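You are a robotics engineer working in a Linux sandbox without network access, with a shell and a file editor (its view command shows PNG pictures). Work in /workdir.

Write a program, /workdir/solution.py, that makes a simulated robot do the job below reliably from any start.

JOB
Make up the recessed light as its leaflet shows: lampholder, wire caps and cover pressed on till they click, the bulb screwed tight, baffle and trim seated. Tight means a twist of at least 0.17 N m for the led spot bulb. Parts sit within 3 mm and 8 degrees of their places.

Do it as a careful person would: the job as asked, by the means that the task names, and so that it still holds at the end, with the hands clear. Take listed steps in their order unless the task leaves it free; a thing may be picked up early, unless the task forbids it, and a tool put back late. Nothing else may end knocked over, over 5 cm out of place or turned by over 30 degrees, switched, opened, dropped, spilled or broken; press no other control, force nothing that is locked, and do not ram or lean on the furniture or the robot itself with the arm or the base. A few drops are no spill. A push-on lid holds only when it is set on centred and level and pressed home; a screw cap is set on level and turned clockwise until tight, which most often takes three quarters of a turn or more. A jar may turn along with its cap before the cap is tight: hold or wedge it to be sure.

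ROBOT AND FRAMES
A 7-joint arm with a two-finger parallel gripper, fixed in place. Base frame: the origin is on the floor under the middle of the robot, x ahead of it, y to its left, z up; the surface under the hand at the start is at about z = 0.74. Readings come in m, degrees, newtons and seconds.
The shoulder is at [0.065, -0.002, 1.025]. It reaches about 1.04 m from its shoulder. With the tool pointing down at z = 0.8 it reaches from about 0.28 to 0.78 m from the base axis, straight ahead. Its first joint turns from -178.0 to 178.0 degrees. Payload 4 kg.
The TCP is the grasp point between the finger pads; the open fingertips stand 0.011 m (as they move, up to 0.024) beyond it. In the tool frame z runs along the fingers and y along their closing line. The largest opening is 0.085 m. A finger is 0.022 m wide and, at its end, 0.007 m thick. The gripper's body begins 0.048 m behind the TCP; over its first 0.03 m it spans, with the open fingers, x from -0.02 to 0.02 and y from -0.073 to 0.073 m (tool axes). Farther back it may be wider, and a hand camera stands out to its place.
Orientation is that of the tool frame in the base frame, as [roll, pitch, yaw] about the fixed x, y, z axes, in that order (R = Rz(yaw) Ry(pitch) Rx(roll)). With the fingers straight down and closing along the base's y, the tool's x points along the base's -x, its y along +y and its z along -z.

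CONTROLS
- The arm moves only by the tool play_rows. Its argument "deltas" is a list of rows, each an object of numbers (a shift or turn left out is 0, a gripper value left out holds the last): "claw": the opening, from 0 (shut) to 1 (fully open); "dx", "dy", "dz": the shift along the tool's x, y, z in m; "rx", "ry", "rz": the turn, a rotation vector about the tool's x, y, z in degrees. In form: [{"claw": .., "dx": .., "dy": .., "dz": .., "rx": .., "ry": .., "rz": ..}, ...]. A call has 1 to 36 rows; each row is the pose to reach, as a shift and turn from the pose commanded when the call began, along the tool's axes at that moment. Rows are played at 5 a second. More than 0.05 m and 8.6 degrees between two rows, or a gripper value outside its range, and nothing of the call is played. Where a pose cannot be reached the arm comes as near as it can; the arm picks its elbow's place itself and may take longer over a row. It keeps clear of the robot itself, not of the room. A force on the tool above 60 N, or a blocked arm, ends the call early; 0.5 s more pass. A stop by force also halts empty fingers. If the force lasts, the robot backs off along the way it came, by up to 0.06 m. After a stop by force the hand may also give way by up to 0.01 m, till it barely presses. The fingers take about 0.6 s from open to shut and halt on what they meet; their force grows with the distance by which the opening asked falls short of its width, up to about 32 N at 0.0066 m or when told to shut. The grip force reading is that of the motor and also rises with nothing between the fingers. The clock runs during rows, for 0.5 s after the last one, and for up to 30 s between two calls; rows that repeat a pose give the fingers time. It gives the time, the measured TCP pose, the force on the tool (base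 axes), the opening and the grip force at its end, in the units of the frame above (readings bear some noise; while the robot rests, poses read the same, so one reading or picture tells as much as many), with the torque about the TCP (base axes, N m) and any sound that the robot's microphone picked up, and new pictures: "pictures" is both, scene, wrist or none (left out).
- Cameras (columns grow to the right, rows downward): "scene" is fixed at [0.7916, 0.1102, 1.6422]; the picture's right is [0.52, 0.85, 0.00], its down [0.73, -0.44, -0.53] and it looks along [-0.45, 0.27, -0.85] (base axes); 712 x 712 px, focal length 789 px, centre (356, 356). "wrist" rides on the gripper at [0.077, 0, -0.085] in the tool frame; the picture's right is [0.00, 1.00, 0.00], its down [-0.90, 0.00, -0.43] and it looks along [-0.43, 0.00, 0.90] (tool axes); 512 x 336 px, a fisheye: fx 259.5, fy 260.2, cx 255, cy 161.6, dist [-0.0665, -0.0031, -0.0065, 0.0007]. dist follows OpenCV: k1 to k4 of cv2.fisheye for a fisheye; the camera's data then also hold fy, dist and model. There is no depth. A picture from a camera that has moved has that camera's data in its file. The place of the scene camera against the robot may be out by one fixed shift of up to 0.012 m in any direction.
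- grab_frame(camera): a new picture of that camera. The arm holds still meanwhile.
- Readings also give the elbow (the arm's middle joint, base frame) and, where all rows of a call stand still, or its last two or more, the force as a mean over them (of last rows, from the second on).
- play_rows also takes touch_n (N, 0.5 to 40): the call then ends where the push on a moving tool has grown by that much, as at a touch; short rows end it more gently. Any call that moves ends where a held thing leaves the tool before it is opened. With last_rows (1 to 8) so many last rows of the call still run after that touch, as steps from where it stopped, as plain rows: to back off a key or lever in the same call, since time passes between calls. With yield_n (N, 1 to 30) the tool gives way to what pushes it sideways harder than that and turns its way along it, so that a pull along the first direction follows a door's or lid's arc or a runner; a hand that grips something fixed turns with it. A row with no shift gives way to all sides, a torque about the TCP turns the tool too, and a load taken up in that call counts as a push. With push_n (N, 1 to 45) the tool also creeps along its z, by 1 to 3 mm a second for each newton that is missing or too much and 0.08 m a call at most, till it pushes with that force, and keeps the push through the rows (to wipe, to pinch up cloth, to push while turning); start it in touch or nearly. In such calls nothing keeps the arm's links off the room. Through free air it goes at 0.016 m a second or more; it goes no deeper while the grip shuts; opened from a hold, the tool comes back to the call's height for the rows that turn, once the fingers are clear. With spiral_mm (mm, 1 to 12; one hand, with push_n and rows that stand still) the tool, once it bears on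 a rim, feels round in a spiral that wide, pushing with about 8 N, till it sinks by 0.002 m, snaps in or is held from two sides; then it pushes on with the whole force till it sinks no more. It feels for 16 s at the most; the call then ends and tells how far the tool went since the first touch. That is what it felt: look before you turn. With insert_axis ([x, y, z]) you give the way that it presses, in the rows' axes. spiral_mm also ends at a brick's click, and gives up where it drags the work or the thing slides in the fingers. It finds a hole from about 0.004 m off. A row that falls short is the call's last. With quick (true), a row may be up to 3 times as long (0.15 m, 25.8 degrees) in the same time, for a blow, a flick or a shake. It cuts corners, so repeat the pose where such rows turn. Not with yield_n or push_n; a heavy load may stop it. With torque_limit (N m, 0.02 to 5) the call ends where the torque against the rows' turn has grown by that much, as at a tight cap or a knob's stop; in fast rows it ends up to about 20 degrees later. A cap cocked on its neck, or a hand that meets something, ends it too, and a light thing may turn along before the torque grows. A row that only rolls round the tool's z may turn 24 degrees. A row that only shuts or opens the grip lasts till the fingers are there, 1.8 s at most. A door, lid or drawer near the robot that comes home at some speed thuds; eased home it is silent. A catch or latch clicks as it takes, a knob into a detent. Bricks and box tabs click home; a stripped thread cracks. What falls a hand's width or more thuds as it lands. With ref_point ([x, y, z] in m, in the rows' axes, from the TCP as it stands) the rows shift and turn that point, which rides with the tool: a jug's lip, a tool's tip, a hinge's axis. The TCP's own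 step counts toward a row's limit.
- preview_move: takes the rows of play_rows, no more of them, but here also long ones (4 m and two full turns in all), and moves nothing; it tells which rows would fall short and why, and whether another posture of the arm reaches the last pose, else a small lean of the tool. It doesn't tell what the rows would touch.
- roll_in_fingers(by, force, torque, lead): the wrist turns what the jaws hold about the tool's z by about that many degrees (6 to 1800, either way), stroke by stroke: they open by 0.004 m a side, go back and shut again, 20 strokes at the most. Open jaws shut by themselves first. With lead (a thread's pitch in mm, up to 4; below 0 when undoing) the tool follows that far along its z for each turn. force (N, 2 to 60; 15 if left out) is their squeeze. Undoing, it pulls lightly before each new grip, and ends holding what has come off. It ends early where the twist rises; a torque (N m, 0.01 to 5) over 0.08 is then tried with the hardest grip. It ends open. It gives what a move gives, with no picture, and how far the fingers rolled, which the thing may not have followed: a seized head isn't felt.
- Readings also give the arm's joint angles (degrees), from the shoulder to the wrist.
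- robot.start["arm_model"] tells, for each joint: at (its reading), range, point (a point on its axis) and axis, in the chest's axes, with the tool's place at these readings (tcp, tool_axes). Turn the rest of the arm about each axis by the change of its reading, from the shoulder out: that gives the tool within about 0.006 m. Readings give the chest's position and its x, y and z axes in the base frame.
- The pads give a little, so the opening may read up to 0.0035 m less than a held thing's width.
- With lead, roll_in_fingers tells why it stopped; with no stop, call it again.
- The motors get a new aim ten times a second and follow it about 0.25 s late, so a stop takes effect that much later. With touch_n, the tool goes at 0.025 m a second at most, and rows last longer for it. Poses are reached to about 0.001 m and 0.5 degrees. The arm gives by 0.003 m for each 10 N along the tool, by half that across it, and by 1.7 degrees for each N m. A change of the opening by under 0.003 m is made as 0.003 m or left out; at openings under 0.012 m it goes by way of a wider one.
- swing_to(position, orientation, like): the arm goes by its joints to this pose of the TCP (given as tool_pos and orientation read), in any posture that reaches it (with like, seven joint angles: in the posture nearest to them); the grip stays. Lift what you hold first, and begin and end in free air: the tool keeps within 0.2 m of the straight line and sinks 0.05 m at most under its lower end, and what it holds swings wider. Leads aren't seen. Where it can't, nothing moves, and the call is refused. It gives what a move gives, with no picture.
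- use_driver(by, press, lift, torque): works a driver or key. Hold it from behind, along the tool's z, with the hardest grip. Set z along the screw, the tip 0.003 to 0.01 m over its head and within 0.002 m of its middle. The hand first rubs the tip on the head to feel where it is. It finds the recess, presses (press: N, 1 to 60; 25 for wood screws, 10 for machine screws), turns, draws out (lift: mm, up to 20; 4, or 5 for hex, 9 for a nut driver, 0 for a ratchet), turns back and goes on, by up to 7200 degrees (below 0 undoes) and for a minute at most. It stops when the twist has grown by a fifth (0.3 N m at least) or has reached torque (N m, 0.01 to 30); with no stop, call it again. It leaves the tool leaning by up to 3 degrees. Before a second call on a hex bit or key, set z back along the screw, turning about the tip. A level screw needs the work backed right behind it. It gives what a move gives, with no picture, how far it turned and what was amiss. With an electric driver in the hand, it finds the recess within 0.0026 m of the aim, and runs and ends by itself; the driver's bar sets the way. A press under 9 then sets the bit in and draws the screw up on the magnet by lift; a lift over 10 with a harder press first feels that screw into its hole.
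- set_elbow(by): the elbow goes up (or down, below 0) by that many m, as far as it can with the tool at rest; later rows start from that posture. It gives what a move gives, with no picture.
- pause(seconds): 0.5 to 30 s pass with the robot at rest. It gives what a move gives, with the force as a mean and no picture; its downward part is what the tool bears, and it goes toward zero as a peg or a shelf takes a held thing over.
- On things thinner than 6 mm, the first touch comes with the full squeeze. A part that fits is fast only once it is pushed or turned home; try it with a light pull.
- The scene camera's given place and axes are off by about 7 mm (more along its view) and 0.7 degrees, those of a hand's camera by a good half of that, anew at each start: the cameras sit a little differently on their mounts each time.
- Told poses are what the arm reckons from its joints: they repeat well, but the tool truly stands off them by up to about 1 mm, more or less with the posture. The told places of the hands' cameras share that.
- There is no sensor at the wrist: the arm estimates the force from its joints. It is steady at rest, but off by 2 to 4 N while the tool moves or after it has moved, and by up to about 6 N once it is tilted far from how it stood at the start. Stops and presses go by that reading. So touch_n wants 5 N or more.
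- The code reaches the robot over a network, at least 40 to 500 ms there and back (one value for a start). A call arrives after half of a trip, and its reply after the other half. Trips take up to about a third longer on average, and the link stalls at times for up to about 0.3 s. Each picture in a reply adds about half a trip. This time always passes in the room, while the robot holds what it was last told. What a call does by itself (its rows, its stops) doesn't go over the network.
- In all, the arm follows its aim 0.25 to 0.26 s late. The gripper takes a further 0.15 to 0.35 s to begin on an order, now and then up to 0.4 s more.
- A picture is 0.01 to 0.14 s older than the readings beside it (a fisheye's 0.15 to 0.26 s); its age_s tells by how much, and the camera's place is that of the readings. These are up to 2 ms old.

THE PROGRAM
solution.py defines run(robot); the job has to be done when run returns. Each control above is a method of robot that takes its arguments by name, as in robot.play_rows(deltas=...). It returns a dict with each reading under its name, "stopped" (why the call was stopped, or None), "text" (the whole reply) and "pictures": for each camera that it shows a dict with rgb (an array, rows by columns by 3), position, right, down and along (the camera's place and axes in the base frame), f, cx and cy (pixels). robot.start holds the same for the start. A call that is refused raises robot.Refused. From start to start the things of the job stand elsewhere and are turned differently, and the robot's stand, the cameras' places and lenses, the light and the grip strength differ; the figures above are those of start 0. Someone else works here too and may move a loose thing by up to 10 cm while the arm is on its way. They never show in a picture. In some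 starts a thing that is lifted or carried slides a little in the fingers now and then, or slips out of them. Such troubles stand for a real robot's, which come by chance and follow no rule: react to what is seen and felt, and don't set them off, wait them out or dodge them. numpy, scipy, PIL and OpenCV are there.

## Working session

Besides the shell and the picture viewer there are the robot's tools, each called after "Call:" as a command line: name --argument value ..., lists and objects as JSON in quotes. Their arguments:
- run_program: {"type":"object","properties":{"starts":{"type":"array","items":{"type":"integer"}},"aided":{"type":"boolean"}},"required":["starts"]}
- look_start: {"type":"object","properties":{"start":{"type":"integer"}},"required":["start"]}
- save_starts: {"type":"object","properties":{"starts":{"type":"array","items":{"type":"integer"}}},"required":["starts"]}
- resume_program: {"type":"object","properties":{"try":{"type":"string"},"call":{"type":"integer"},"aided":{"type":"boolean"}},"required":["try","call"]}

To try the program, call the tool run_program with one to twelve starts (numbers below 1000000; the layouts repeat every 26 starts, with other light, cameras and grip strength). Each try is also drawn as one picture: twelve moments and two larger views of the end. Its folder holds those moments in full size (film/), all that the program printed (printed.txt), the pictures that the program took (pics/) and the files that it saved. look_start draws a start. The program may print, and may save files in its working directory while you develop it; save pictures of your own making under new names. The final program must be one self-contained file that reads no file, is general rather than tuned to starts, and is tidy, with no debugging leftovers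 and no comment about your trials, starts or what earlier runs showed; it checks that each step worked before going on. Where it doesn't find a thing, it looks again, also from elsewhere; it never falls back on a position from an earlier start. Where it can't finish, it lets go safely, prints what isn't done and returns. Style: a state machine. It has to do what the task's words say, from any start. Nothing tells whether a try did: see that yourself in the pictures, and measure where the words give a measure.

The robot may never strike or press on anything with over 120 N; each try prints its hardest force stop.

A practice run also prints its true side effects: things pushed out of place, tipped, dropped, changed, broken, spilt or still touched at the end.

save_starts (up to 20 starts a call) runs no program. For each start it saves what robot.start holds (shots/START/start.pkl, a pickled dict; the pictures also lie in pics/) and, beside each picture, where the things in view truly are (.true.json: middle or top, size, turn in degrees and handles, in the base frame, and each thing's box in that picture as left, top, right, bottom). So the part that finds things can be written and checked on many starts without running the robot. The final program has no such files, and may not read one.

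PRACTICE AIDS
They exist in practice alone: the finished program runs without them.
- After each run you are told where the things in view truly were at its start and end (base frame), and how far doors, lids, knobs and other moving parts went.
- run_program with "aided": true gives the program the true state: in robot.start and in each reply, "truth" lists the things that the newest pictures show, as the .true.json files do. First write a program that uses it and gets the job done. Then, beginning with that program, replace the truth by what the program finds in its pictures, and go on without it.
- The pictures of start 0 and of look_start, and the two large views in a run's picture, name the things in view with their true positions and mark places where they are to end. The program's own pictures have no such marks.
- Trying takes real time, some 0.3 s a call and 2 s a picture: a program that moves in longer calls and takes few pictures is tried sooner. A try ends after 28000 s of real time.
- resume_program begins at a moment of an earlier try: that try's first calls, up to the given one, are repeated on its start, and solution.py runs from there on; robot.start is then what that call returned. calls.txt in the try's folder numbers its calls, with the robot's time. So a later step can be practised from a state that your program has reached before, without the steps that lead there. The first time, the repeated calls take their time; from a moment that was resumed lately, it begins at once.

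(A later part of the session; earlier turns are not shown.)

```bash
cd /workdir && cat dev/p3_arm.py; head -12 runs/033_start39/log.txt | cut -c1-400; grep -n -i "leant\|hardest\|force on the tool\|60 N\|blocked" runs/033_start*/log.txt runs/033_start*/printed.txt | grep -v TOUCH | cut -c1-400 | head -30
```

```text
# ---------------------------------------------------------------- room to move

class Solid(namedtuple("Solid", "pose hx hy radius top wall", defaults=(0.0,))):
    """An upright prism with a rounded rectangle for its plan; with `wall`, only its wall of that thickness."""

    def side(self, points):
        """How far points lie beside it, seen from above."""
        q = np.abs((points - self.pose.p) @ self.pose.R[:, :2]) - (self.hx, self.hy)
        side = np.linalg.norm(np.maximum(q, 0), axis=-1) + np.minimum(q.max(-1), 0) - self.radius
        return np.abs(side + self.wall / 2) - self.wall / 2 if self.wall else side

    def gap(self, points):
        side, above = self.side(points), points[..., 2] - self.top
        return np.hypot(np.maximum(side, 0), np.maximum(above, 0)) + np.minimum(np.maximum(side, above), 0)

    def near(self, points, margin):
        """A quick first test of which points may be within a margin of it."""
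        span = np.hypot(self.hx, self.hy) + self.radius + margin
        return ((points[..., 2] < self.top + margin) & (np.abs(points[..., 0] - self.pose.p[0]) < span)
                & (np.abs(points[..., 1] - self.pose.p[1]) < span))


def solids_of(shape, pose):
    """What a thing puts in the hand's way."""
    if shape is HOUSING:
        box = pose @ level([BOX_AT, 0, 0])
        return [Solid(pose @ level([0.035, 0, 0]), 0.125, 0.079, 0, TABLE + PLATE_TOP),
                Solid(pose, 0, 0, CAN_BORE + 0.003, TABLE + CAN_TOP, 0.003),
                Solid(pose, 0, 0, 0.0236, TABLE + SEAT_TOP, 0.004),
                Solid(box, BOX_HX + 0.002, BOX_HY + 0.002, 0, TABLE + BOX_TOP, 0.002)] + [
                Solid(box @ level([0, k * WIRE_PITCH, 0]), 0, 0, 0.003, TABLE + WIRE_TIP) for k in (-1, 0, 1)]
    if shape is LEAFLET:
        return [Solid(pose @ level([0, 0.1 + 0.5 * rise * LEAFLET_SLOPE, 0]), 0.22, 0.11 - 0.5 * rise * LEAFLET_SLOPE,
                      0, TABLE + rise + 0.045) for rise in np.arange(0, LEAFLET.height, 0.045)]
    if shape.rings and pose.axis[2] > 0.99:
        return [Solid(level(pose(shape.middle)), 0, 0, radius, pose.p[2] + top, wall) for radius, top, wall in shape.rings]
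    pieces = [pose(points) for points in ((BULB_BASE, BULB_BODY) if shape is BULB else (shape.hull,))]
    boxes = [cv2.minAreaRect(points[:, :2].astype(np.float32) * 1000) for points in pieces]
    return [Solid(level(at_height(centre, 0) / 1000, yaw), size[0] / 2000, size[1] / 2000, 0, points[:, 2].max())
            for points, (centre, size, yaw) in zip(pieces, boxes)]


@lru_cache(maxsize=64)
def hand_points(millimetres):
    """Points all over the gripper's surface, closest together on the fingers."""
    points = []
    for low, high in hand_boxes(millimetres / 1000):
        spacing = 0.004 if high[2] > 0 else 0.009 if high[2] > -0.08 else 0.02
        lines = [np.linspace(a, b, int(np.ceil((b - a) / spacing)) + 1) for a, b in zip(low, high)]
        grid = np.stack(np.meshgrid(*lines), axis=-1).reshape(-1, 3)
        points.append(grid[(np.isclose(grid, low) | np.isclose(grid, high)).any(1)])
    return np.vstack(points)


def hand(width):
    return hand_points(int(round(width * 1000)))


def ride(points, poses):
    return points @ np.array([pose.R.T for pose in poses]) + np.array([pose.p for pose in poses])[:, None]


def clearance(points, poses, solids, ample=0.03):
    """For each pose, the least gap between the points that ride on it and the solids."""
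    least = np.full(len(poses), ample)
    world = ride(points, poses) if len(poses) else None
    for solid in solids if len(poses) else ():
        near = solid.near(world, ample)
        np.minimum.at(least, np.nonzero(near)[0], solid.gap(world[near]))
    return least


def headroom(points, poses, solids, margin):
    """For each pose, how far it has to be raised for the points that ride on it to pass over the solids."""
    world, rise = ride(points, poses), np.zeros(len(poses))
    for solid in solids:
        near = solid.near(world, margin)
        needed = (solid.top + margin - world[near][:, 2]) * (solid.side(world[near]) < margin)
        np.maximum.at(rise, np.nonzero(near)[0], needed)
    return rise


def between(a, b, count):
    """Poses on the straight way from a to b, both included."""
    twist = Rotation.from_matrix(b.R @ a.R.T).as_rotvec(degrees=True)
    return [Pose(a.p + k * (b.p - a.p), turn(k * twist) @ a.R) for k in np.linspace(0, 1, count)]


# ---------------------------------------------------------------- the arm

class Fault(Exception):
    """A step did not work out; the job goes on from a fresh look."""


CRUISE = TABLE + 0.135
NOTHING = np.zeros((0, 3))
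TABLE_TOP = Solid(level([0, 0, 0]), 2.0, 2.0, 0, TABLE)
# The robot's own mast, and the space that the camera head on it may take up.
MAST_AT, MAST_RADIUS, HEAD_RADIUS, HEAD_BOTTOM = (-0.044, 0.17), 0.025, 0.1, 1.47
CLEAR_OF_MAST = 50


class Arm:
    """Moves the tool, keeping the hand, the arm and what it holds clear of the known solids."""

    def __init__(self, robot):
        self.robot = robot
        self.kin = Kinematics(robot.start)
        self.mount = np.zeros(6)
        self.solids = []
        self.load = NOTHING
        self.clicks = 0
        self.failed = []
        self.note(robot.start)

    def note(self, reply):
        LOG(reply)  # DBG
        self.reply = reply
        self.clicks += "snap" in reply["text"]
        self.pose = Pose(np.array(reply["tool_pos"]),
                         Rotation.from_euler("xyz", reply["orientation"], degrees=True).as_matrix())
        self.joints = np.array(reply["joint angles"])
        self.width = reply["grip_width"]
        self.force = np.array(reply["force"])
        return reply

    def look(self):
        reply = self.robot.grab_frame(camera="wrist")
        SAVE(reply, self)  # DBG
        return View(reply["pictures"]["wrist"], self.pose, self.width, self.mount)

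    def set_opening(self, width):
        return self.note(self.robot.play_rows(deltas=[{"claw": float(np.clip(width / FULL_OPEN, 0, 1))}]))

    def follow(self, way, step=0.025, **options):
        """Goes through the poses in turn, `step` m a row at the most, unless something stops it."""
        stations = []
        for a, b in zip([self.pose] + way, way):
            distance, angle = a.apart(b)
            stations += between(a, b, 2 + int(max(distance / step, angle / 7.5) * 0.999))[1:]
        for first in range(0, len(stations), 35):
            relative = [self.pose.inverse() @ pose for pose in stations[first:first + 35]]
            changes = [np.r_[pose.p, Rotation.from_matrix(pose.R).as_rotvec(degrees=True)] for pose in relative]
            rows = [dict(zip(("dx", "dy", "dz", "rx", "ry", "rz"), change.tolist())) for change in changes]
            if self.note(self.robot.play_rows(deltas=rows + rows[-1:], **options))["stopped"]:
                break
        return self.reply["stopped"]

    def line(self, goal, step=0.025, **options):
        """Goes straight to the goal; gives what stopped it. A part that was let go of is no reason to stop."""
        stopped = self.follow([goal], step, **options)
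        if stopped and "left the tool" in stopped and not len(self.load):
            return self.follow([goal], step, **options)
        return stopped

    def go(self, goal, step=0.025):
        """A straight move through free air, which has to arrive."""
        for _ in range(3):
            if self.line(goal, step):
                raise Fault("a move was stopped: " + self.reply["stopped"])
            distance, angle = self.pose.apart(goal)
            if distance < 0.004 and angle < 2:
                return
        raise Fault("a pose was out of reach")

    def lower(self, goal, step=0.002, touch=6.0):
        """Goes toward the goal until something is in the way; gives the distance that is left."""
        for _ in range(4):
            before = self.pose.apart(goal)[0]
            stopped = self.line(goal, step, touch_n=touch)
            left = self.pose.apart(goal)[0]
            if stopped and "force" not in stopped:
                raise Fault("a move was stopped: " + stopped)
            if not stopped or before - left < 0.001 or left < 0.002:
                break
        return left

    def push(self, force, rows=6, **options):
        """Pushes straight down with a force."""
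        return self.note(self.robot.play_rows(deltas=[{}] * rows, push_n=force,
                                              insert_axis=(-UP @ self.pose.R).tolist(), **options))

    def body(self):
        return np.vstack([hand(self.width), self.load])

    def link_room(self, postures):
        """For each posture, the room that the arm has to spare from the things on the bench and from its mast."""
        joints = self.kin.forward(postures)[2]
        points = np.concatenate([joints[:, 1:6] + k * (joints[:, 2:7] - joints[:, 1:6]) for k in (0.25, 0.5, 0.75, 1)], 1)
        side = np.linalg.norm(points[..., :2] - MAST_AT, axis=-1)
        head = np.hypot(np.maximum(side - HEAD_RADIUS, 0), np.maximum(HEAD_BOTTOM - points[..., 2], 0))
        bench = np.min([solid.gap(points) for solid in self.solids + [TABLE_TOP]], axis=0)
        return bench.min(1) - 0.07, np.minimum(side - MAST_RADIUS, head).min(1) - 0.07

    def ease(self, poses):
        """For each pose, the margin in degrees with which the arm can hold it (below 0: it can't), and how."""
        postures, margin = self.kin.postures([pose.p for pose in poses], [pose.R for pose in poses])
        radius = np.array([np.hypot(*(pose.p - self.kin.foot)[:2]) for pose in poses])
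        bench, mast = self.link_room(postures)
        return np.where((bench > 0) & (radius > 0.18), np.minimum(margin, 8 + 600 * mast), -99.0), postures

    def setbacks(self, tool):
        """How often something has gone wrong at about this pose."""
        return sum(distance < 0.03 and angle < 25 for distance, angle in map(tool.apart, self.failed))

    def can_follow(self, way):
        """Whether the joints can follow a way from where they are, off their limits and without a jump."""
        margin, postures = self.ease([self.pose] + way)
        same_wrist = abs(postures[0, 6] - self.joints[6]) < 90 and postures[0, 5] * self.joints[5] > 0
        return same_wrist and margin[2:].min() > 5 and np.abs(np.diff(postures, axis=0)).max() < 40

    def way_is_clear(self, way, body):
        """Whether the way keeps 2 cm off everything, or at least comes no nearer than its ends."""
        gaps = clearance(body, way, self.solids + [TABLE_TOP])
        return gaps.min() >= min(0.02, gaps[0], gaps[-1]) - 0.0005

    def aloft(self, pose, body, extra=0.0):
        """A pose of the same attitude over everything on the table, drawn in if the reach asks for it."""
        rise = max(0.0, CRUISE + extra - pose(body)[:, 2].min())
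        inward = unit(at_height(self.kin.foot - pose.p, 0))
        options = [pose.shifted(UP * rise + inward * k) for k in (0, 0.02, -0.03, 0.04, -0.06, 0.07, 0.1, 0.15, 0.2)]
        margin = self.ease(options)[0]
        good = [clear and m for clear, m in zip(clearance(body, options, self.solids) >= 0.02, np.clip(margin, -1, 10))]
        return options[int(np.argmax(good))]

    def swing_is_clear(self, start, goal, body):
        """Whether the joints can go straight from one posture to another, with the hand kept high."""
        postures = start + np.linspace(0, 1, 25)[:, None] * (goal - start)
        way = [Pose(p, R) for p, R in zip(*self.kin.forward(postures)[:2])]
        lowest, room = ride(body, way)[..., 2].min(1), np.minimum(*self.link_room(postures))
        return (lowest.min() > min(CRUISE - 0.015, lowest[0] - 0.002) and room.min() > min(0, room[0]) - 0.002
                and self.way_is_clear(way, body))

    def swing_joints(self, posture, halvings=2):
        """Goes to a posture by the joints, in halves where the whole swing is refused."""
        p, R = (a[0] for a in self.kin.forward(posture[None])[:2])
        try:
            self.note(self.robot.swing_to(position=p.tolist(), like=posture.tolist(),
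                                          orientation=Rotation.from_matrix(R).as_euler("xyz", degrees=True).tolist()))
        except self.robot.Refused:
            NOTE("refused", posture)  # DBG
            return bool(halvings) and all(self.swing_joints(q, halvings - 1) for q in ((self.joints + posture) / 2, posture))
        if self.reply["stopped"]:
            raise Fault("a swing was stopped: " + self.reply["stopped"])
        return True

    def swing(self, goal):
        """Goes to a pose by the joints: directly, or by way of one or two postures that hold the hand high."""
        start, end, body = self.joints, self.ease([goal])[1][0], self.body()
        stops = [start, end, np.r_[min(start[0], CLEAR_OF_MAST), start[1:]]]
        stops += [posture - (0, back, 0, 0, 0, 0, 0) for back in (15, 35) for posture in (start, end)]
        stops += [np.array([min(posture[0], CLEAR_OF_MAST), 20, 0, 75, 0, 85, posture[6]]) for posture in (start, end)]
        is_clear = lru_cache(lambda a, b: self.swing_is_clear(stops[a], stops[b], body))
        for route in ([0, *vias, 1] for count in range(3) for vias in permutations(range(2, len(stops)), count)):
            if all(map(is_clear, route, route[1:])):
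                if len(route) > 2: NOTE("route", route)  # DBG
                if all(self.swing_joints(stops[k]) for k in route[1:]):
                    return
                break
        raise Fault("the arm found no way to a pose")

    def rise(self, extra=0.0):
        goal = self.aloft(self.pose, self.body(), extra)
        if self.pose.apart(goal)[0] > 0.003:
            self.go(goal)

    def travel(self, goal):
        """Takes the tool to the goal: straight if that is free, else over the top of everything."""
        body, straight = self.body(), between(self.pose, goal, 18)
        distance, angle = self.pose.apart(goal)
        self.failed.append(goal)
        if not (self.way_is_clear(straight, body) and ((distance < 0.06 and angle < 15) or self.can_follow(straight))):
            for extra in (0.0, 0.04, 0.08):
                start, end = self.aloft(self.pose, body, extra), self.aloft(goal, body, extra)
                if self.swing_is_clear(*self.ease([start, end])[1], body):
                    break
            self.rise(extra)
            self.swing(end)
        self.go(goal)
        self.failed.pop()

    def low_ways(self, track, goal, margin):
        """Ways to the goal that take the load along a track, with it and the hand a margin over what is under them.

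        One turns the tool the shortest way round, the other as the joints would."""
        middle, (first, last) = self.load.mean(0), self.ease([self.pose, goal])[1]
        along = np.r_[0, np.cumsum(np.linalg.norm(np.diff(track[:, :2], axis=0), axis=1) + 1e-6)]
        count = 2 + int(max(along[-1] / 0.018, np.abs(last - first).max() / 6.5))
        share = np.linspace(0, 1, count)
        places = np.column_stack([np.interp(share * along[-1], along, c) for c in track.T])
        for turns in ([pose.R for pose in between(self.pose, goal, count)],
                      self.kin.forward(first + share[:, None] * (last - first))[1]):
            way = [Pose(at_height(p - R @ middle, TABLE - 0.05), R) for p, R in zip(places, turns)]
            rise = headroom(self.body(), way, self.solids + [TABLE_TOP], margin)
            rise[[0, -1]] = np.maximum(rise[[0, -1]], np.array([self.pose.p[2], goal.p[2]]) - way[0].p[2])
            steps_apart = np.abs(np.arange(count) - np.arange(count)[:, None])
            rise = (rise - 0.03 * np.maximum(steps_apart - 1, 0)).max(1)
            yield [pose.shifted(UP * k) for pose, k in zip(way, rise)]

    def pick_viewpoint(self, target, distance, yaws=range(0, 360, 20), along=-UP, past=()):
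        """A pose near the present posture that shows a target, about `along` a direction and `past` solids."""
        poses = [viewpoint(target, distance, yaw, pitch, aim) for yaw in yaws
                 for pitch, aim in ((0, 14), (12, 14), (25, 14), (25, 0), (40, 14), (55, 14), (-15, 14), (-30, 14))]
        eyes = np.array([pose(CAMERA_AT) for pose in poses])
        margin, postures = self.ease(poses)
        gaps = clearance(self.body(), poses, self.solids + [TABLE_TOP])
        cost = (np.array([angle_between(target - eye, along) for eye in eyes]) + 2 * np.maximum(20 - margin, 0)
                + 0.08 * np.abs(postures - self.joints).max(1) + 1000 * ((margin < 8) | (gaps < 0.02)))
        rays = target + np.linspace(0.1, 1, 40)[:, None, None] * (eyes - target)
        sight = np.min([solid.gap(rays).min(0) for solid in (*past, TABLE_TOP)], axis=0)
        cost += 8000 * np.maximum(0.008 - sight, 0) + 1000 * (sight < 0.004) + [60 * self.setbacks(pose) for pose in poses]
        return poses[np.argmin(cost)] if cost.min() < 1000 else None
t: 0.0 | p: [-0.003 0.3761 1.0704] | o: [-180.0 0.0 -180.0] | force: [0.0 0.0 0.0] | torque: [0.0 0.0 0.0] | width: 0.0853 | q: [97.1 10.0 -2.7 90.8 0.5 79.1 80.2]
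==== lampholder survey
t: 1.5 | p: [-0.013 0.3864 1.0687] | o: [178.7 -3.0 176.5] | force: [-1.0 -0.4 -1.5] | torque: [0.15 0.03 0.08] | width: 0.0853 | q: [96.2 10.3 -2.7 91.0 -2.2 76.9 78.1] | stops so far: 1 | stopped: the arm was blocked (arm near the robot's body)
## !! FAULT a swing was stopped: the arm was blocked (arm near the robot's body); the commanded pose is now the measured one
==== lampholder recover
t: 3.5 | p: [0.0146 0.2389 1.0682] | o: [178.7 -3.0 176.5] | force: [-0.6 0.1 0.6] | torque: [0.15 0.18 0.08] | width: 0.0853 | q: [92.2 -10.3 -3.8 111.5 -3.5 76.9 81.2] | stops so far: 1
==== lampholder survey
## route [0, 2, 1]
t: 6.2 | p: [0.1879 0.2073 1.0682] | o: [178.7 -2.9 134.4] | force: [1.9 -1.0 0.5] | torque: [0.12 0.4 0.11] | width: 0.0853 | q: [50.8 -10.2 -3.1 111.5 -3.3 77.0 81.2] | stops so far: 1
t: 11.1 | p: [0.1395 0.6419 1.0898] | o: [179.8 -25.5 83.0] | force: [1.2 -0.8 -1.8] | torque: [0.37 0.42 0.08] | width: 0.0853 | q: [82.3 28.4 -1.0 66.3 0.8 59.8 -0.4] | stops so far: 1
## pic v001_lampholder_survey.pkl
t: 13.7 | p: [0.3148 0.391 1.0903] | o: [-179.9 -25.4 56.8] | force: [1.1 -0.6 -1.4] | torque: [0.29 0.3 0.13] | width: 0.0853 | q: [57.5 3.9 0.9 99.9 -0.3 50.9 0.4] | stops so far: 1
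runs/033_start21/log.txt:3:t: 5.7 | p: [0.1638 0.6384 1.0901] | o: [179.8 -25.5 80.9] | force: [0.7 0.3 -1.0] | torque: [0.09 0.07 0.01] | width: 0.0853 | q: [80.7 28.4 -0.1 66.2 0.2 59.9 0.0] | the forearm leant on something up to 55 N | hardest press of base trunk or arm so far: 53 N
runs/033_start21/log.txt:5:t: 8.9 | p: [0.3293 0.3806 1.0899] | o: [179.8 -25.5 55.0] | force: [1.6 1.8 -0.8] | torque: [-0.13 0.12 0.07] | width: 0.0853 | q: [54.6 3.8 0.1 100.0 0.0 50.7 0.5] | hardest press of base trunk or arm so far: 53 N
runs/033_start21/log.txt:7:t: 11.6 | p: [0.4698 0.2245 1.0902] | o: [-179.8 -25.4 28.6] | force: [1.1 2.7 -1.1] | torque: [-0.22 0.21 -0.16] | width: 0.0853 | q: [29.7 3.9 1.5 99.8 -0.6 50.9 0.7] | hardest press of base trunk or arm so far: 53 N
runs/033_start21/log.txt:10:t: 16.9 | p: [0.3528 0.5989 0.9494] | o: [-179.8 -0.2 -49.5] | force: [0.9 1.0 1.3] | torque: [-0.06 0.23 -0.04] | width: 0.0853 | q: [65.3 56.6 5.3 32.9 -4.1 90.6 -111.9] | hardest press of base trunk or arm so far: 53 N
runs/033_start21/log.txt:12:t: 19.6 | p: [0.3499 0.5386 0.8905] | o: [179.9 -11.7 0.6] | force: [1.1 1.5 1.0] | torque: [-0.14 0.22 -0.12] | width: 0.0853 | q: [67.1 45.0 0.3 69.1 12.0 61.7 -71.7] | hardest press of base trunk or arm so far: 53 N
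runs/033_start21/log.txt:14:t: 23.4 | p: [0.3535 0.5373 0.9214] | o: [179.6 -12.1 90.4] | force: [1.5 0.7 -2.7] | torque: [-0.02 0.28 0.13] | width: 0.0853 | q: [42.0 43.4 -31.2 73.4 18.9 57.6 17.8] | hardest press of base trunk or arm so far: 53 N
runs/033_start21/log.txt:16:t: 27.2 | p: [0.4112 0.5687 0.94] | o: [-179.8 -0.2 -179.6] | force: [0.0 0.0 0.2] | torque: [0.09 0.06 -0.1] | width: 0.0853 | q: [49.0 62.0 -42.2 31.2 36.3 93.9 110.9] | hardest press of base trunk or arm so far: 53 N
runs/033_start21/log.txt:20:t: 36.5 | p: [0.4112 0.5687 0.9401] | o: [-179.8 -0.2 -179.7] | force: [0.0 0.0 0.1] | torque: [0.08 0.06 -0.1] | width: 0.0853 | q: [49.0 62.0 -42.2 31.3 36.3 93.8 110.9] | hardest press of base trunk or arm so far: 53 N
runs/033_start21/log.txt:21:t: 39.4 | p: [0.5034 0.4059 0.859] | o: [179.9 -12.0 -179.8] | force: [2.7 0.1 0.8] | torque: [0.02 0.43 0.02] | width: 0.0853 | q: [23.0 63.8 -47.3 50.1 31.9 85.9 123.5] | hardest press of base trunk or arm so far: 53 N
runs/033_start21/log.txt:25:t: 43.9 | p: [0.4612 0.3067 0.8203] | o: [179.9 -40.0 100.1] | force: [3.6 4.5 0.1] | torque: [-0.45 0.39 0.57] | width: 0.0853 | q: [-16.9 57.1 -50.9 104.8 1.9 26.4 83.1] | hardest press of base trunk or arm so far: 53 N
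runs/033_start21/log.txt:31:t: 49.6 | p: [0.4427 0.4054 0.8261] | o: [-179.9 2.2 -44.8] | force: [1.8 0.9 0.8] | torque: [0.03 0.32 -0.08] | width: 0.0853 | q: [64.9 49.4 36.5 81.0 -33.8 60.7 -65.9] | hardest press of base trunk or arm so far: 53 N
runs/033_start21/log.txt:34:t: 51.5 | p: [0.4428 0.4053 0.8264] | o: [-179.8 2.2 -44.8] | force: [1.8 0.8 0.8] | torque: [0.04 0.31 -0.07] | width: 0.054 | q: [64.9 49.4 36.4 81.0 -33.8 60.6 -65.8] | hardest press of base trunk or arm so far: 53 N
runs/033_start21/log.txt:35:t: 54.5 | p: [0.4431 0.4054 0.7805] | o: [-179.9 2.2 -45.3] | force: [1.9 0.5 2.1] | torque: [0.02 0.48 -0.05] | width: 0.054 | q: [63.9 53.1 34.3 82.6 -36.0 55.5 -64.5] | hardest press of base trunk or arm so far: 53 N
runs/033_start21/log.txt:36:t: 56.5 | p: [0.4431 0.4055 0.7806] | o: [-179.9 2.2 -45.2] | force: [1.9 0.3 2.2] | torque: [0.03 0.49 -0.05] | width: 0.0375 | q: [63.9 53.1 34.3 82.6 -36.0 55.5 -64.5] | hardest press of base trunk or arm so far: 53 N
runs/033_start21/log.txt:41:t: 62.0 | p: [0.3395 0.6062 0.8353] | o: [179.9 0.1 -0.3] | force: [3.3 -1.1 1.0] | torque: [0.22 0.45 -0.02] | width: 0.0367 | q: [74.0 61.5 26.5 46.5 -23.9 76.1 -54.8] | hardest press of base trunk or arm so far: 53 N
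runs/033_start21/log.txt:48:t: 64.1 | p: [0.3406 0.6058 0.8441] | o: [179.9 0.1 -0.3] | force: [-1.0 -0.3 0.0] | torque: [-0.02 -0.08 -0.09] | width: 0.0367 | q: [73.8 61.1 26.6 45.7 -23.7 77.3 -55.0] | hardest press of base trunk or arm so far: 53 N
runs/033_start21/log.txt:53:t: 69.5 | p: [0.4481 0.382 0.7964] | o: [179.7 16.2 -80.3] | force: [-3.3 3.4 9.8] | torque: [-0.07 0.47 0.0] | width: 0.0367 | q: [56.0 47.2 32.6 95.1 -53.8 50.0 -75.4] | hardest press of base trunk or arm so far: 53 N
runs/033_start21/log.txt:58:t: 71.7 | p: [0.4494 0.3835 0.7948] | o: [-179.6 11.9 -80.7] | force: [-3.8 6.2 19.6] | torque: [0.13 0.43 -0.04] | width: 0.0367 | q: [60.0 48.4 35.7 93.0 -50.0 50.6 -81.4] | hardest press of base trunk or arm so far: 53 N
runs/033_start21/log.txt:62:t: 73.4 | p: [0.4511 0.377 0.7873] | o: [-179.8 11.3 -80.7] | force: [-0.7 8.7 16.4] | torque: [-0.41 0.19 0.04] | width: 0.0367 | q: [59.4 48.9 35.4 93.4 -50.1 50.0 -80.7] | hardest press of base trunk or arm so far: 53 N
runs/033_start21/log.txt:64:t: 75.0 | p: [0.4505 0.373 0.7876] | o: [-180.0 10.8 -80.8] | force: [2.1 4.6 4.6] | torque: [-0.18 0.25 0.01] | width: 0.0367 | q: [59.5 48.8 35.7 93.6 -49.5 50.2 -81.0] | hardest press of base trunk or arm so far: 53 N
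runs/033_start21/log.txt:65:t: 76.8 | p: [0.4509 0.3731 0.7875] | o: [180.0 10.8 -80.9] | force: [0.7 1.7 2.7] | torque: [-0.17 0.07 0.0] | width: 0.0473 | q: [59.5 48.9 35.7 93.6 -49.5 50.2 -81.1] | hardest press of base trunk or arm so far: 53 N
runs/033_start21/log.txt:66:t: 78.8 | p: [0.449 0.3728 0.8302] | o: [179.6 10.2 -80.5] | force: [1.9 0.5 -1.3] | torque: [0.03 0.23 0.01] | width: 0.0473 | q: [61.1 45.3 38.3 91.4 -45.0 55.6 -85.2] | hardest press of base trunk or arm so far: 53 N
runs/033_start21/log.txt:68:t: 80.1 | p: [0.4491 0.3727 0.8301] | o: [179.6 10.2 -80.5] | force: [1.9 0.5 -1.3] | torque: [0.02 0.24 0.0] | width: 0.0853 | q: [61.0 45.3 38.3 91.4 -45.0 55.6 -85.2] | hardest press of base trunk or arm so far: 53 N
runs/033_start21/log.txt:69:t: 82.0 | p: [0.4359 0.4529 0.8592] | o: [-179.7 -12.0 -80.0] | force: [2.7 -1.6 1.0] | torque: [0.42 0.41 -0.18] | width: 0.0853 | q: [73.4 58.8 47.3 59.0 -29.0 81.3 -115.2] | hardest press of base trunk or arm so far: 53 N
runs/033_start21/log.txt:73:t: 85.0 | p: [0.4529 0.3802 0.8768] | o: [180.0 15.0 -100.2] | force: [2.2 1.9 0.0] | torque: [-0.22 0.34 0.07] | width: 0.0853 | q: [65.6 39.9 44.1 95.2 -49.1 54.0 -101.3] | hardest press of base trunk or arm so far: 53 N
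runs/033_start21/log.txt:79:t: 89.6 | p: [0.451 0.3745 0.8279] | o: [179.9 0.4 -0.3] | force: [1.3 0.8 2.6] | torque: [-0.07 0.1 -0.01] | width: 0.0853 | q: [57.7 45.5 24.9 83.7 -21.5 55.9 -27.3] | hardest press of base trunk or arm so far: 53 N
runs/033_start21/log.txt:82:t: 91.5 | p: [0.4509 0.3744 0.828] | o: [179.9 0.4 0.2] | force: [2.2 1.2 2.6] | torque: [-0.12 0.3 -0.04] | width: 0.054 | q: [57.6 45.5 24.8 83.8 -21.4 55.8 -27.0] | hardest press of base trunk or arm so far: 53 N
runs/033_start21/log.txt:83:t: 94.5 | p: [0.4513 0.3733 0.7823] | o: [180.0 -0.1 -0.3] | force: [1.5 0.5 1.8] | torque: [-0.01 0.38 -0.03] | width: 0.054 | q: [56.9 49.2 23.2 86.1 -23.0 49.4 -26.1] | hardest press of base trunk or arm so far: 53 N
runs/033_start21/log.txt:84:t: 96.7 | p: [0.4512 0.3732 0.7824] | o: [180.0 -0.1 -0.3] | force: [2.3 0.8 0.8] | torque: [-0.03 0.49 -0.04] | width: 0.0375 | q: [56.8 49.1 23.2 86.2 -23.0 49.3 -26.0] | hardest press of base trunk or arm so far: 53 N
runs/033_start21/log.txt:89:t: 102.4 | p: [0.3403 0.6067 0.8343] | o: [180.0 -0.3 45.1] | force: [1.0 0.2 0.4] | torque: [-0.02 0.22 -0.07] | width: 0.0375 | q: [70.9 60.5 16.9 46.9 -15.2 74.0 -13.1] | hardest press of base trunk or arm so far: 53 N
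```

```bash
cd /workdir && cat dev/p1_geom.py dev/p2b_find.py
```

```text
from collections import namedtuple
from functools import lru_cache
from itertools import permutations

import cv2
import numpy as np
from scipy.ndimage import gaussian_filter1d
from scipy.sparse import coo_matrix
from scipy.sparse.csgraph import dijkstra
from scipy.spatial import ConvexHull
from scipy.spatial.transform import Rotation

UP = np.array([0.0, 0.0, 1.0])
TABLE = 0.74


# ---------------------------------------------------------------- geometry

def unit(v):
    v = np.asarray(v, float)
    return v / np.maximum(np.linalg.norm(v, axis=-1, keepdims=True), 1e-12)


def heading(deg):
    a = np.radians(deg)
    return np.stack([np.cos(a), np.sin(a), 0 * a], axis=-1)


def bearing(v):
    return float(np.degrees(np.arctan2(v[1], v[0])))


def wrap(deg, period=360.0):
    return (deg + period / 2) % period - period / 2


def at_height(p, z):
    return np.array([p[0], p[1], z])


def turn(rotvec_deg):
    return Rotation.from_rotvec(np.asarray(rotvec_deg, float), degrees=True).as_matrix()


def angle_between(a, b):
    return float(np.degrees(np.arccos(np.clip(unit(a) @ unit(b), -1, 1))))


def tool_down(yaw, pitch=0.0):
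    """Fingers down, camera side toward yaw; pitch > 0 swings the fingers toward the camera side."""
    x = heading(yaw)
    return np.column_stack([x, np.cross(-UP, x), -UP]) @ turn([0, pitch, 0])


class Pose(namedtuple("Pose", "p R")):
    """A place and a rotation; `a @ b` chains two poses, `a(points)` carries points out of a's frame."""

    def __call__(self, points):
        return self.p + np.asarray(points, float) @ self.R.T

    def __matmul__(self, other):
        return Pose(self(other.p), self.R @ other.R)

    def inverse(self):
        return Pose(-self.p @ self.R, self.R.T)

    def shifted(self, shift):
        return Pose(self.p + shift, self.R)

    def turned(self, R, pivot):
        return Pose(pivot + R @ (self.p - pivot), R @ self.R)

    def apart(self, other):
        """Distance in m and angle in degrees."""
        return np.linalg.norm(self.p - other.p), np.degrees(Rotation.from_matrix(self.R.T @ other.R).magnitude())

    @property
    def axis(self):
        return self.R[:, 2]


def level(p, yaw=0.0):
    return Pose(np.asarray(p, float), turn(UP * yaw))


class Kinematics:
    """The arm's joint chain, for choosing poses and postures that it can hold."""

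    def __init__(self, start):
        model = start["arm_model"]
        chest, axes = np.array(start["chest position"]), np.array(start["chest axes"]).T
        self.rest = np.array(model["at"])
        self.range = np.array(model["range"])
        self.points = chest + np.array(model["point"]) @ axes.T
        self.axes = unit(np.array(model["axis"]) @ axes.T)
        self.tcp = chest + axes @ np.array(model["tcp"])
        self.tool = axes @ np.array(model["tool_axes"]).T
        self.foot = at_height(self.points[0], 0.0)

    def forward(self, q):
        """Tool poses, joint points and joint axes for a batch of postures."""
        R = np.tile(np.eye(3), (len(q), 1, 1))
        t = np.zeros((len(q), 3))
        points, axes = [], []
        for j, (point, axis) in enumerate(zip(self.points, self.axes)):
            points.append(R @ point + t)
            axes.append(R @ axis)
            a = np.radians(q[:, j] - self.rest[j])[:, None, None]
            K = np.cross(np.eye(3), axis)
            R = R @ (np.eye(3) + np.sin(a) * K + (1 - np.cos(a)) * (K @ K))
            t = points[-1] - R @ point
        return R @ self.tcp + t, R @ self.tool, np.stack(points, 1), np.stack(axes, 1)

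    def descend(self, q, p, R, steps, elbow_up):
        """Damped least squares from the postures q; gives the postures and whether they arrive."""
        q = q.copy()
        for step in range(steps + 1):
            tcp, tool, points, axes = self.forward(q)
            twist = Rotation.from_matrix(R @ tool.transpose(0, 2, 1)).as_rotvec()
            error = np.hstack([p - tcp, 0.3 * twist])
            if step == steps:
                return q, np.linalg.norm(error, axis=1) < 0.002
            J = np.concatenate([np.cross(axes, tcp[:, None] - points), 0.3 * axes], 2).transpose(0, 2, 1)
            if elbow_up:
                J[:, :, 2] = 0
            Jt = J.transpose(0, 2, 1)
            dq = np.degrees(Jt @ np.linalg.solve(J @ Jt + 2e-4 * np.eye(6), error[..., None]))[..., 0]
            q += dq / np.maximum(1, np.abs(dq).max(1, keepdims=True) / 25)

    def postures(self, p, R):
        """The best elbow-up posture for each pose, and its margin in degrees (below 0: out of reach)."""
        p, R = np.reshape(p, (-1, 3)), np.reshape(R, (-1, 3, 3))
        wrist = p - 0.31 * R[:, :, 2] - self.foot
        reach, rise = np.hypot(wrist[:, 0], wrist[:, 1]), wrist[:, 2] - self.points[1, 2]
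        upper, fore = (np.linalg.norm(self.points[k + 2] - self.points[k]) for k in (1, 3))
        span = np.hypot(reach, rise)
        bend = np.arccos(np.clip((span ** 2 - upper ** 2 - fore ** 2) / (2 * upper * fore), -1, 0.99))
        lean = np.arctan2(reach, rise) - np.arctan2(fore * np.sin(bend), upper + fore * np.cos(bend))
        swivel = np.arctan2(wrist[:, 1], wrist[:, 0]) + np.arcsin(np.minimum(0.02 / reach, 1))
        q = np.degrees(np.column_stack([swivel, lean, 0 * lean, bend, np.zeros((len(p), 3))]))
        straight = self.forward(q)[1]
        a, b, c = Rotation.from_matrix(straight.transpose(0, 2, 1) @ R).as_euler("ZYZ", degrees=True).T
        both = np.vstack([np.column_stack([q[:, :4], -a + flip, sign * -b, -c + flip])
                          for flip, sign in ((0, 1), (180, -1))])
        both, arrived = self.descend(both, np.vstack([p, p]), np.vstack([R, R]), 7, True)
        both = wrap(both)
        margin = np.where(arrived, self.margin(both), -99.0)
        best = np.argmax((np.minimum(margin, 20) + 5 * (both[:, 5] > 0)).reshape(2, -1), axis=0)
        pick = best * len(p) + np.arange(len(p))
        return both[pick], margin[pick]

    def margin(self, q):
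        """Degrees left to the nearest joint limit or straight wrist."""
        limits = np.minimum(q - self.range[:, 0], self.range[:, 1] - q).min(1)
        return np.minimum(limits, np.abs(q[:, 5]))


# ---------------------------------------------------------------- finding things in one picture

class Plan:
    """A picture redrawn as seen from straight above, true to scale at one height over a floor."""

    STEP = 0.002

    def __init__(self, view, height, floor=TABLE):
        eye, z = view.eye.p, floor + height
        half = np.clip(1.1 * (eye[2] - z), 0.1, 0.42)
        span = np.arange(-half, half, self.STEP)
        x, y = np.meshgrid(eye[0] + span, eye[1] + span)
        self.view, self.floor, self.points = view, floor, np.stack([x, y, 0 * x + z], axis=-1)
        self.pixels = view.project(self.points)
        coarse = view.shows(self.points[::3, ::3]).astype(np.uint8)
        self.seen = cv2.resize(coarse, x.shape, interpolation=cv2.INTER_NEAREST) > 0

    def channel(self, name):
        return self.view.sample(name, self.pixels)

    def offsets(self, radius):
        span = np.arange(-int(radius / self.STEP) - 2, int(radius / self.STEP) + 3) * self.STEP
        return np.meshgrid(span, span)

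    def mean(self, image, inner, outer):
        """The mean of an image over a ring round each point."""
        r = np.hypot(*self.offsets(outer))
        ring = (r >= inner) & (r <= outer)
        return cv2.filter2D((image * self.seen).astype(np.float32), -1, ring / ring.sum())

    def round_edge(self, name, radius, inside):
        """The share of a circle round each point that is an edge, with the channel higher or lower inside."""
        image = cv2.GaussianBlur(np.log(self.channel(name) + 0.1), (0, 0), 0.8)
        gy, gx = np.gradient(image)
        weight = self.seen / (np.hypot(gx, gy) + 0.02)
        dx, dy = self.offsets(radius)
        r = np.maximum(np.hypot(dx, dy), 1e-6)
        ring = np.exp(-0.5 * ((r - radius) / self.STEP) ** 2)
        ring *= -inside / ring.sum() / r
        return sum(cv2.filter2D((g * weight).astype(np.float32), -1, ring * d) for g, d in ((gx, dx), (gy, dy)))

    def peaks(self, score, least, count, apart=0.02):
        score, found = np.where(self.seen, score, 0), []
        while len(found) < count and score.max() > least:
            point = self.points.reshape(-1, 3)[np.argmax(score)]
            found.append(at_height(point, self.floor))
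            score[np.linalg.norm(self.points - point, axis=-1) < apart] = 0
        return found


def best_fit(shape, guesses, views, quick=(6,), keep=3, **options):
    """The best of several guesses: each is tried quickly, the best few fully."""
    if len(guesses) > keep:
        tried = [fit(shape, guess, views, **{**options, "reaches": quick}) for guess in guesses]
        guesses = [f.pose for f in sorted(tried, key=lambda f: -f.quality)[:keep]]
    return max((fit(shape, guess, views, **options) for guess in guesses), key=lambda f: f.quality)


def lying(shape, spot, yaw, rise=0.0):
    """A round part on its side at a spot, its top end toward yaw and raised by `rise` degrees."""
    R = turn(UP * yaw) @ turn([0, 90 - rise, 0])
    pose = Pose(spot - R @ shape.middle, R)
    return pose.shifted(UP * (spot[2] - pose(shape.hull)[:, 2].min()))


def reversed_ends(shape, pose):
    return pose.turned(turn(pose.R[:, 1] * 180), pose(shape.middle))


def median_of(view, channel, points):
    seen = view.shows(points, 0.0)
    return float(np.median(view.read(channel, points)[seen])) if seen.any() else np.nan


def find_housing(view):
    plan = Plan(view, CAN_TOP)
    dark = plan.channel("red") < 0.62
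    score = plan.round_edge("light", CAN_BORE, -1) * plan.mean(dark, 0, 0.055) * plan.mean(dark, 0, 0.02)
    fits = []
    for centre in plan.peaks(score, 0.15, 2):
        guesses = [level(centre, yaw) for yaw in range(0, 360, 4)]
        box = rectangle(0.8 * BOX_HX, 0.9 * BOX_HY, BOX_TOP, BOX_AT)
        box = np.vstack([box, (box + box.mean(0)) / 2])
        light = [view.read("red", g(box)).mean() + 1 - view.shows(g(box)).mean() for g in guesses]
        fits.append(best_fit(HOUSING, [guesses[k] for k in np.argsort(light)[:8]], [view]))
    return fits


def find_stand(view, floor):
    plan = Plan(view, STAND.height, floor)
    score = plan.round_edge("red", 0.0138, -1) * plan.mean(plan.channel("yellow") > 0.06, 0.016, 0.027)
    fits = [best_fit(STAND, [level(p, yaw) for yaw in range(0, 90, 15)], [view]) for p in plan.peaks(score, 0.25, 2)]
    return [f for f in fits if median_of(view, "red", f.pose(circle(0.008, STAND.height))) < 0.65]


def find_trim(view, floor):
    plan = Plan(view, TRIM.height, floor)
    score = plan.round_edge("blue", 0.075, 1) + plan.round_edge("blue", 0.0525, -1)
    fits = [fit(TRIM, level(p), [view]) for p in plan.peaks(score, 0.5, 2)]
    return [f for f in fits if median_of(view, "blue", f.pose(circle(0.064, TRIM.height))) > 1.05]


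def find_baffle(view, floor):
    plan = Plan(view, 0.015, floor)
    light = plan.channel("red")
    score = plan.mean(light < 0.4, 0.04, 0.062) * plan.mean(light > 0.45, 0, 0.022)
    return [fit(BAFFLE, level(p), [view], reaches=(12, 6, 3, 2)) for p in plan.peaks(score, 0.4, 1)]


def white_blobs(view, floor, inner, outer):
    plan = Plan(view, outer / 1.5, floor)
    white = (plan.channel("blue") > 1.12) & (plan.channel("warm") < -0.15)
    return plan.peaks(plan.mean(white, 0, inner) - plan.mean(white, outer, outer + 0.012), 0.35, 3, 0.035)


def find_holder(view, floor):
    plan = Plan(view, HOLDER.height, floor)
    score = plan.round_edge("blue", 0.019, 1) + plan.round_edge("blue", 0.0134, -1)
    fits = [fit(HOLDER, level(p), [view]) for p in plan.peaks(score, 0.5, 3)]
    fits = [f for f in fits if median_of(view, "blue", f.pose(circle(0.0165, HOLDER.height))) > 1.05]
    if not any(f.quality > 0.85 for f in fits):
        for p in white_blobs(view, floor, 0.015, 0.029):
            guesses = [lying(HOLDER, p, yaw) for yaw in range(0, 360, 30)] + [reversed_ends(HOLDER, level(p))]
            fits.append(best_fit(HOLDER, guesses, [view]))
    return fits


def find_bulb(view, floor):
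    fits = []
    for p in white_blobs(view, floor, 0.02, 0.036):
        guesses = [lying(BULB, p - 0.008 * heading(yaw), yaw, BULB_RISE) for yaw in range(0, 360, 20)]
        fits.append(best_fit(BULB, guesses + [reversed_ends(BULB, level(p))], [view], reaches=(10, 6, 3, 2)))
    return fits


def orangeness(view, middle, radius=0.003, share=50):
    """How deep an orange a circle round a place shows, in all but `share` percent of it at the most."""
    points = middle + circle(radius, 0)
    return np.percentile(view.read("orange", points) / (view.read("red", points) + 0.01), share)


def cap_coloured(view, pose):
    """Whether a place is deep orange and most of what lies round it is not."""
    middle = pose(CAP.middle)
    return orangeness(view, middle) > 0.44 and orangeness(view, middle, 0.019, 62) < 0.25


def find_caps(view, floor):
    plan = Plan(view, 0.008, floor)
    red = plan.channel("red")
    orange = (plan.channel("orange") > 0.4 * red) & (plan.channel("yellow") < 0.48 * red) & (red > 0.4)
    score = plan.mean(orange, 0, 0.007) - 2 * plan.mean(orange, 0.017, 0.026)
    fits = [best_fit(CAP, [lying(CAP, p, yaw) for yaw in (0, 45, 90, 135)] + [level(p)], [view], reaches=(4, 2, 2))
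            for p in plan.peaks(score, 0.4, 6, 0.014)]
    return [f for f in fits if cap_coloured(view, f.pose)]


def cap_sense(view, pose):
    """Above 0 where the picture shows the cap's closed end at the pose's top, below 0 where at its bottom.

    A dark groove runs round the cap nearer its closed end, and the open end has a dark hole."""
    eye = pose.inverse()(view.eye.p) - CAP.middle
    end_on, sense = unit(eye)[2], 0.0
    if abs(end_on) < 0.8:
        along = np.arange(0.002, 0.0171, 0.00025)
        side = 0.007 * heading(bearing(eye) + np.linspace(-50, 50, 30))
        light = view.read("red", pose(side[:, None] + along[:, None] * UP)).mean(0)
        dip = (np.roll(light, 8) + np.roll(light, -8)) / 2 / light - 1
        sense += dip[np.abs(along - 0.0125) < 0.0011].max() - dip[np.abs(along - 0.0065) < 0.0011].max()
    if abs(end_on) > 0.5:
        face = np.vstack([circle(r, CAP.height * (end_on > 0), 16) for r in (0.001, 0.002, 0.003, 0.004)])
        light = view.read("red", pose(face))
        spot = 1 - np.percentile(light, 5) / np.percentile(light, 80)
        sense -= np.sign(end_on) * np.clip(spot - 0.17, -0.08, 0.15)
    return sense


def holder_sense(view, pose):
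    """Above 0 where the picture shows the lampholder's bore at the pose's top, below 0 where at its bottom."""
    end_on = unit(pose.inverse()(view.eye.p) - HOLDER.middle)[2]
    if abs(end_on) < 0.5:
        return 0.0
    inner, rim = (np.median(view.read("blue", pose(circle(r, HOLDER.height * (end_on > 0))))) for r in (0.0105, 0.016))
    return np.sign(end_on) * np.clip(0.85 - inner / rim, -0.1, 0.3)


def cover_sense(view, pose):
    """Above 0 where the picture shows the cover's yellow label at the pose's top, below 0 where at its bottom."""
    end_on = unit(pose.inverse()(view.eye.p) - COVER.middle)[2]
    label = pose(np.mgrid[-0.008:0.008:5j, -0.018:0.018:9j, 0:1].reshape(3, -1).T + UP * COVER.height * (end_on > 0))
    return np.sign(end_on) * (np.mean(view.read("yellow", label) > 0.3) - 0.2) * view.shows(label).mean()


SENSES = {CAP: cap_sense, HOLDER: holder_sense, COVER: cover_sense}


def find_cover(view, floor):
    plan = Plan(view, COVER.height, floor)
    score = plan.mean(plan.channel("yellow") > 0.4, 0, 0.016) * plan.mean(plan.channel("warm") < -0.03, 0.021, 0.029)
    fits = [best_fit(COVER, [level(p, yaw) for yaw in range(0, 180, 12)], [view]) for p in plan.peaks(score, 0.12, 2)]
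    if not any(f.quality > 0.7 for f in fits):
        dark = plan.channel("red") < 0.75
        for p in plan.peaks(plan.mean(dark, 0, 0.05) - 1.5 * plan.mean(dark, 0.068, 0.08), 0.3, 2, 0.05):
            found = best_fit(COVER, [reversed_ends(COVER, level(p, yaw)) for yaw in range(0, 180, 15)], [view], (10, 6))
            if found.quality > 0.8 and view.read("red", found.pose(0.8 * COVER.hull)).max() < 0.8:
                fits.append(found)
    return fits


FINDERS = {STAND: find_stand, HOLDER: find_holder, BULB: find_bulb, CAP: find_caps,
           COVER: find_cover, BAFFLE: find_baffle, TRIM: find_trim}


def find_anywhere(shape, views, home, taken):
    """A part that may lean or lie on top of other things, from several views; it is at none of the `taken` places."""
    guesses = [home, home.shifted(UP * 0.01)] + [found.pose for height in np.arange(0, 0.11, 0.02)
                                                 for found in FINDERS[shape](views[0], TABLE + height)]
    guesses = [pose for pose in guesses if all(np.linalg.norm(pose(shape.middle) - p) > 0.012 for p in taken)]
    guesses += [pose.turned(turn(heading(side) * 22), pose(shape.middle)) for pose in guesses for side in range(0, 360, 60)]
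    return best_fit(shape, guesses, views, (10, 5), 8, spread=LEANING, reaches=(8, 5, 3, 2))


def find_leaflet(views, housing):
    """The leaflet's pose: where its lower part is grey paper and the strip round it is wood."""
    xs, zs = np.linspace(-0.195, 0.195, 9), (0.012, 0.03, 0.06)
    paper = np.array([[x, 0.008 * LEAFLET_SLOPE, 0.008] for x in xs]
                     + [[x, z * LEAFLET_SLOPE, z] for x in (-0.2, 0.2) for z in zs])
    wood = np.array([[x, -0.008, 0] for x in xs] + [[x, z * LEAFLET_SLOPE, z] for x in (-0.225, 0.225) for z in zs])
    x, y = np.meshgrid(np.arange(-0.3, 0.35, 0.01), np.arange(0.12, 0.4, 0.007))
    shifts = np.stack([x, y, 0 * x], axis=-1).reshape(-1, 1, 3)
    best = (-np.inf, None)
    for yaw in range(-21, 22, 3):
        score = 0
        for points, sign in ((paper, -1), (wood, 1)):
            world = housing(shifts + level([0, 0, 0], yaw)(points))
            for view in views:
                pixels = view.project(world)
                warmth = view.sample("warm", pixels) / (view.sample("light", pixels) + 0.1)
                inside = (pixels[..., 1] > 0) & (pixels[..., 1] < view.centre[1] + 30)
                score = score + sign * (np.clip(warmth + 0.16, -0.1, 0.1) * inside).sum(1)
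        if score.max() > best[0]:
            best = (score.max(), housing @ level(shifts[np.argmax(score), 0], yaw))
    return best[1]
```

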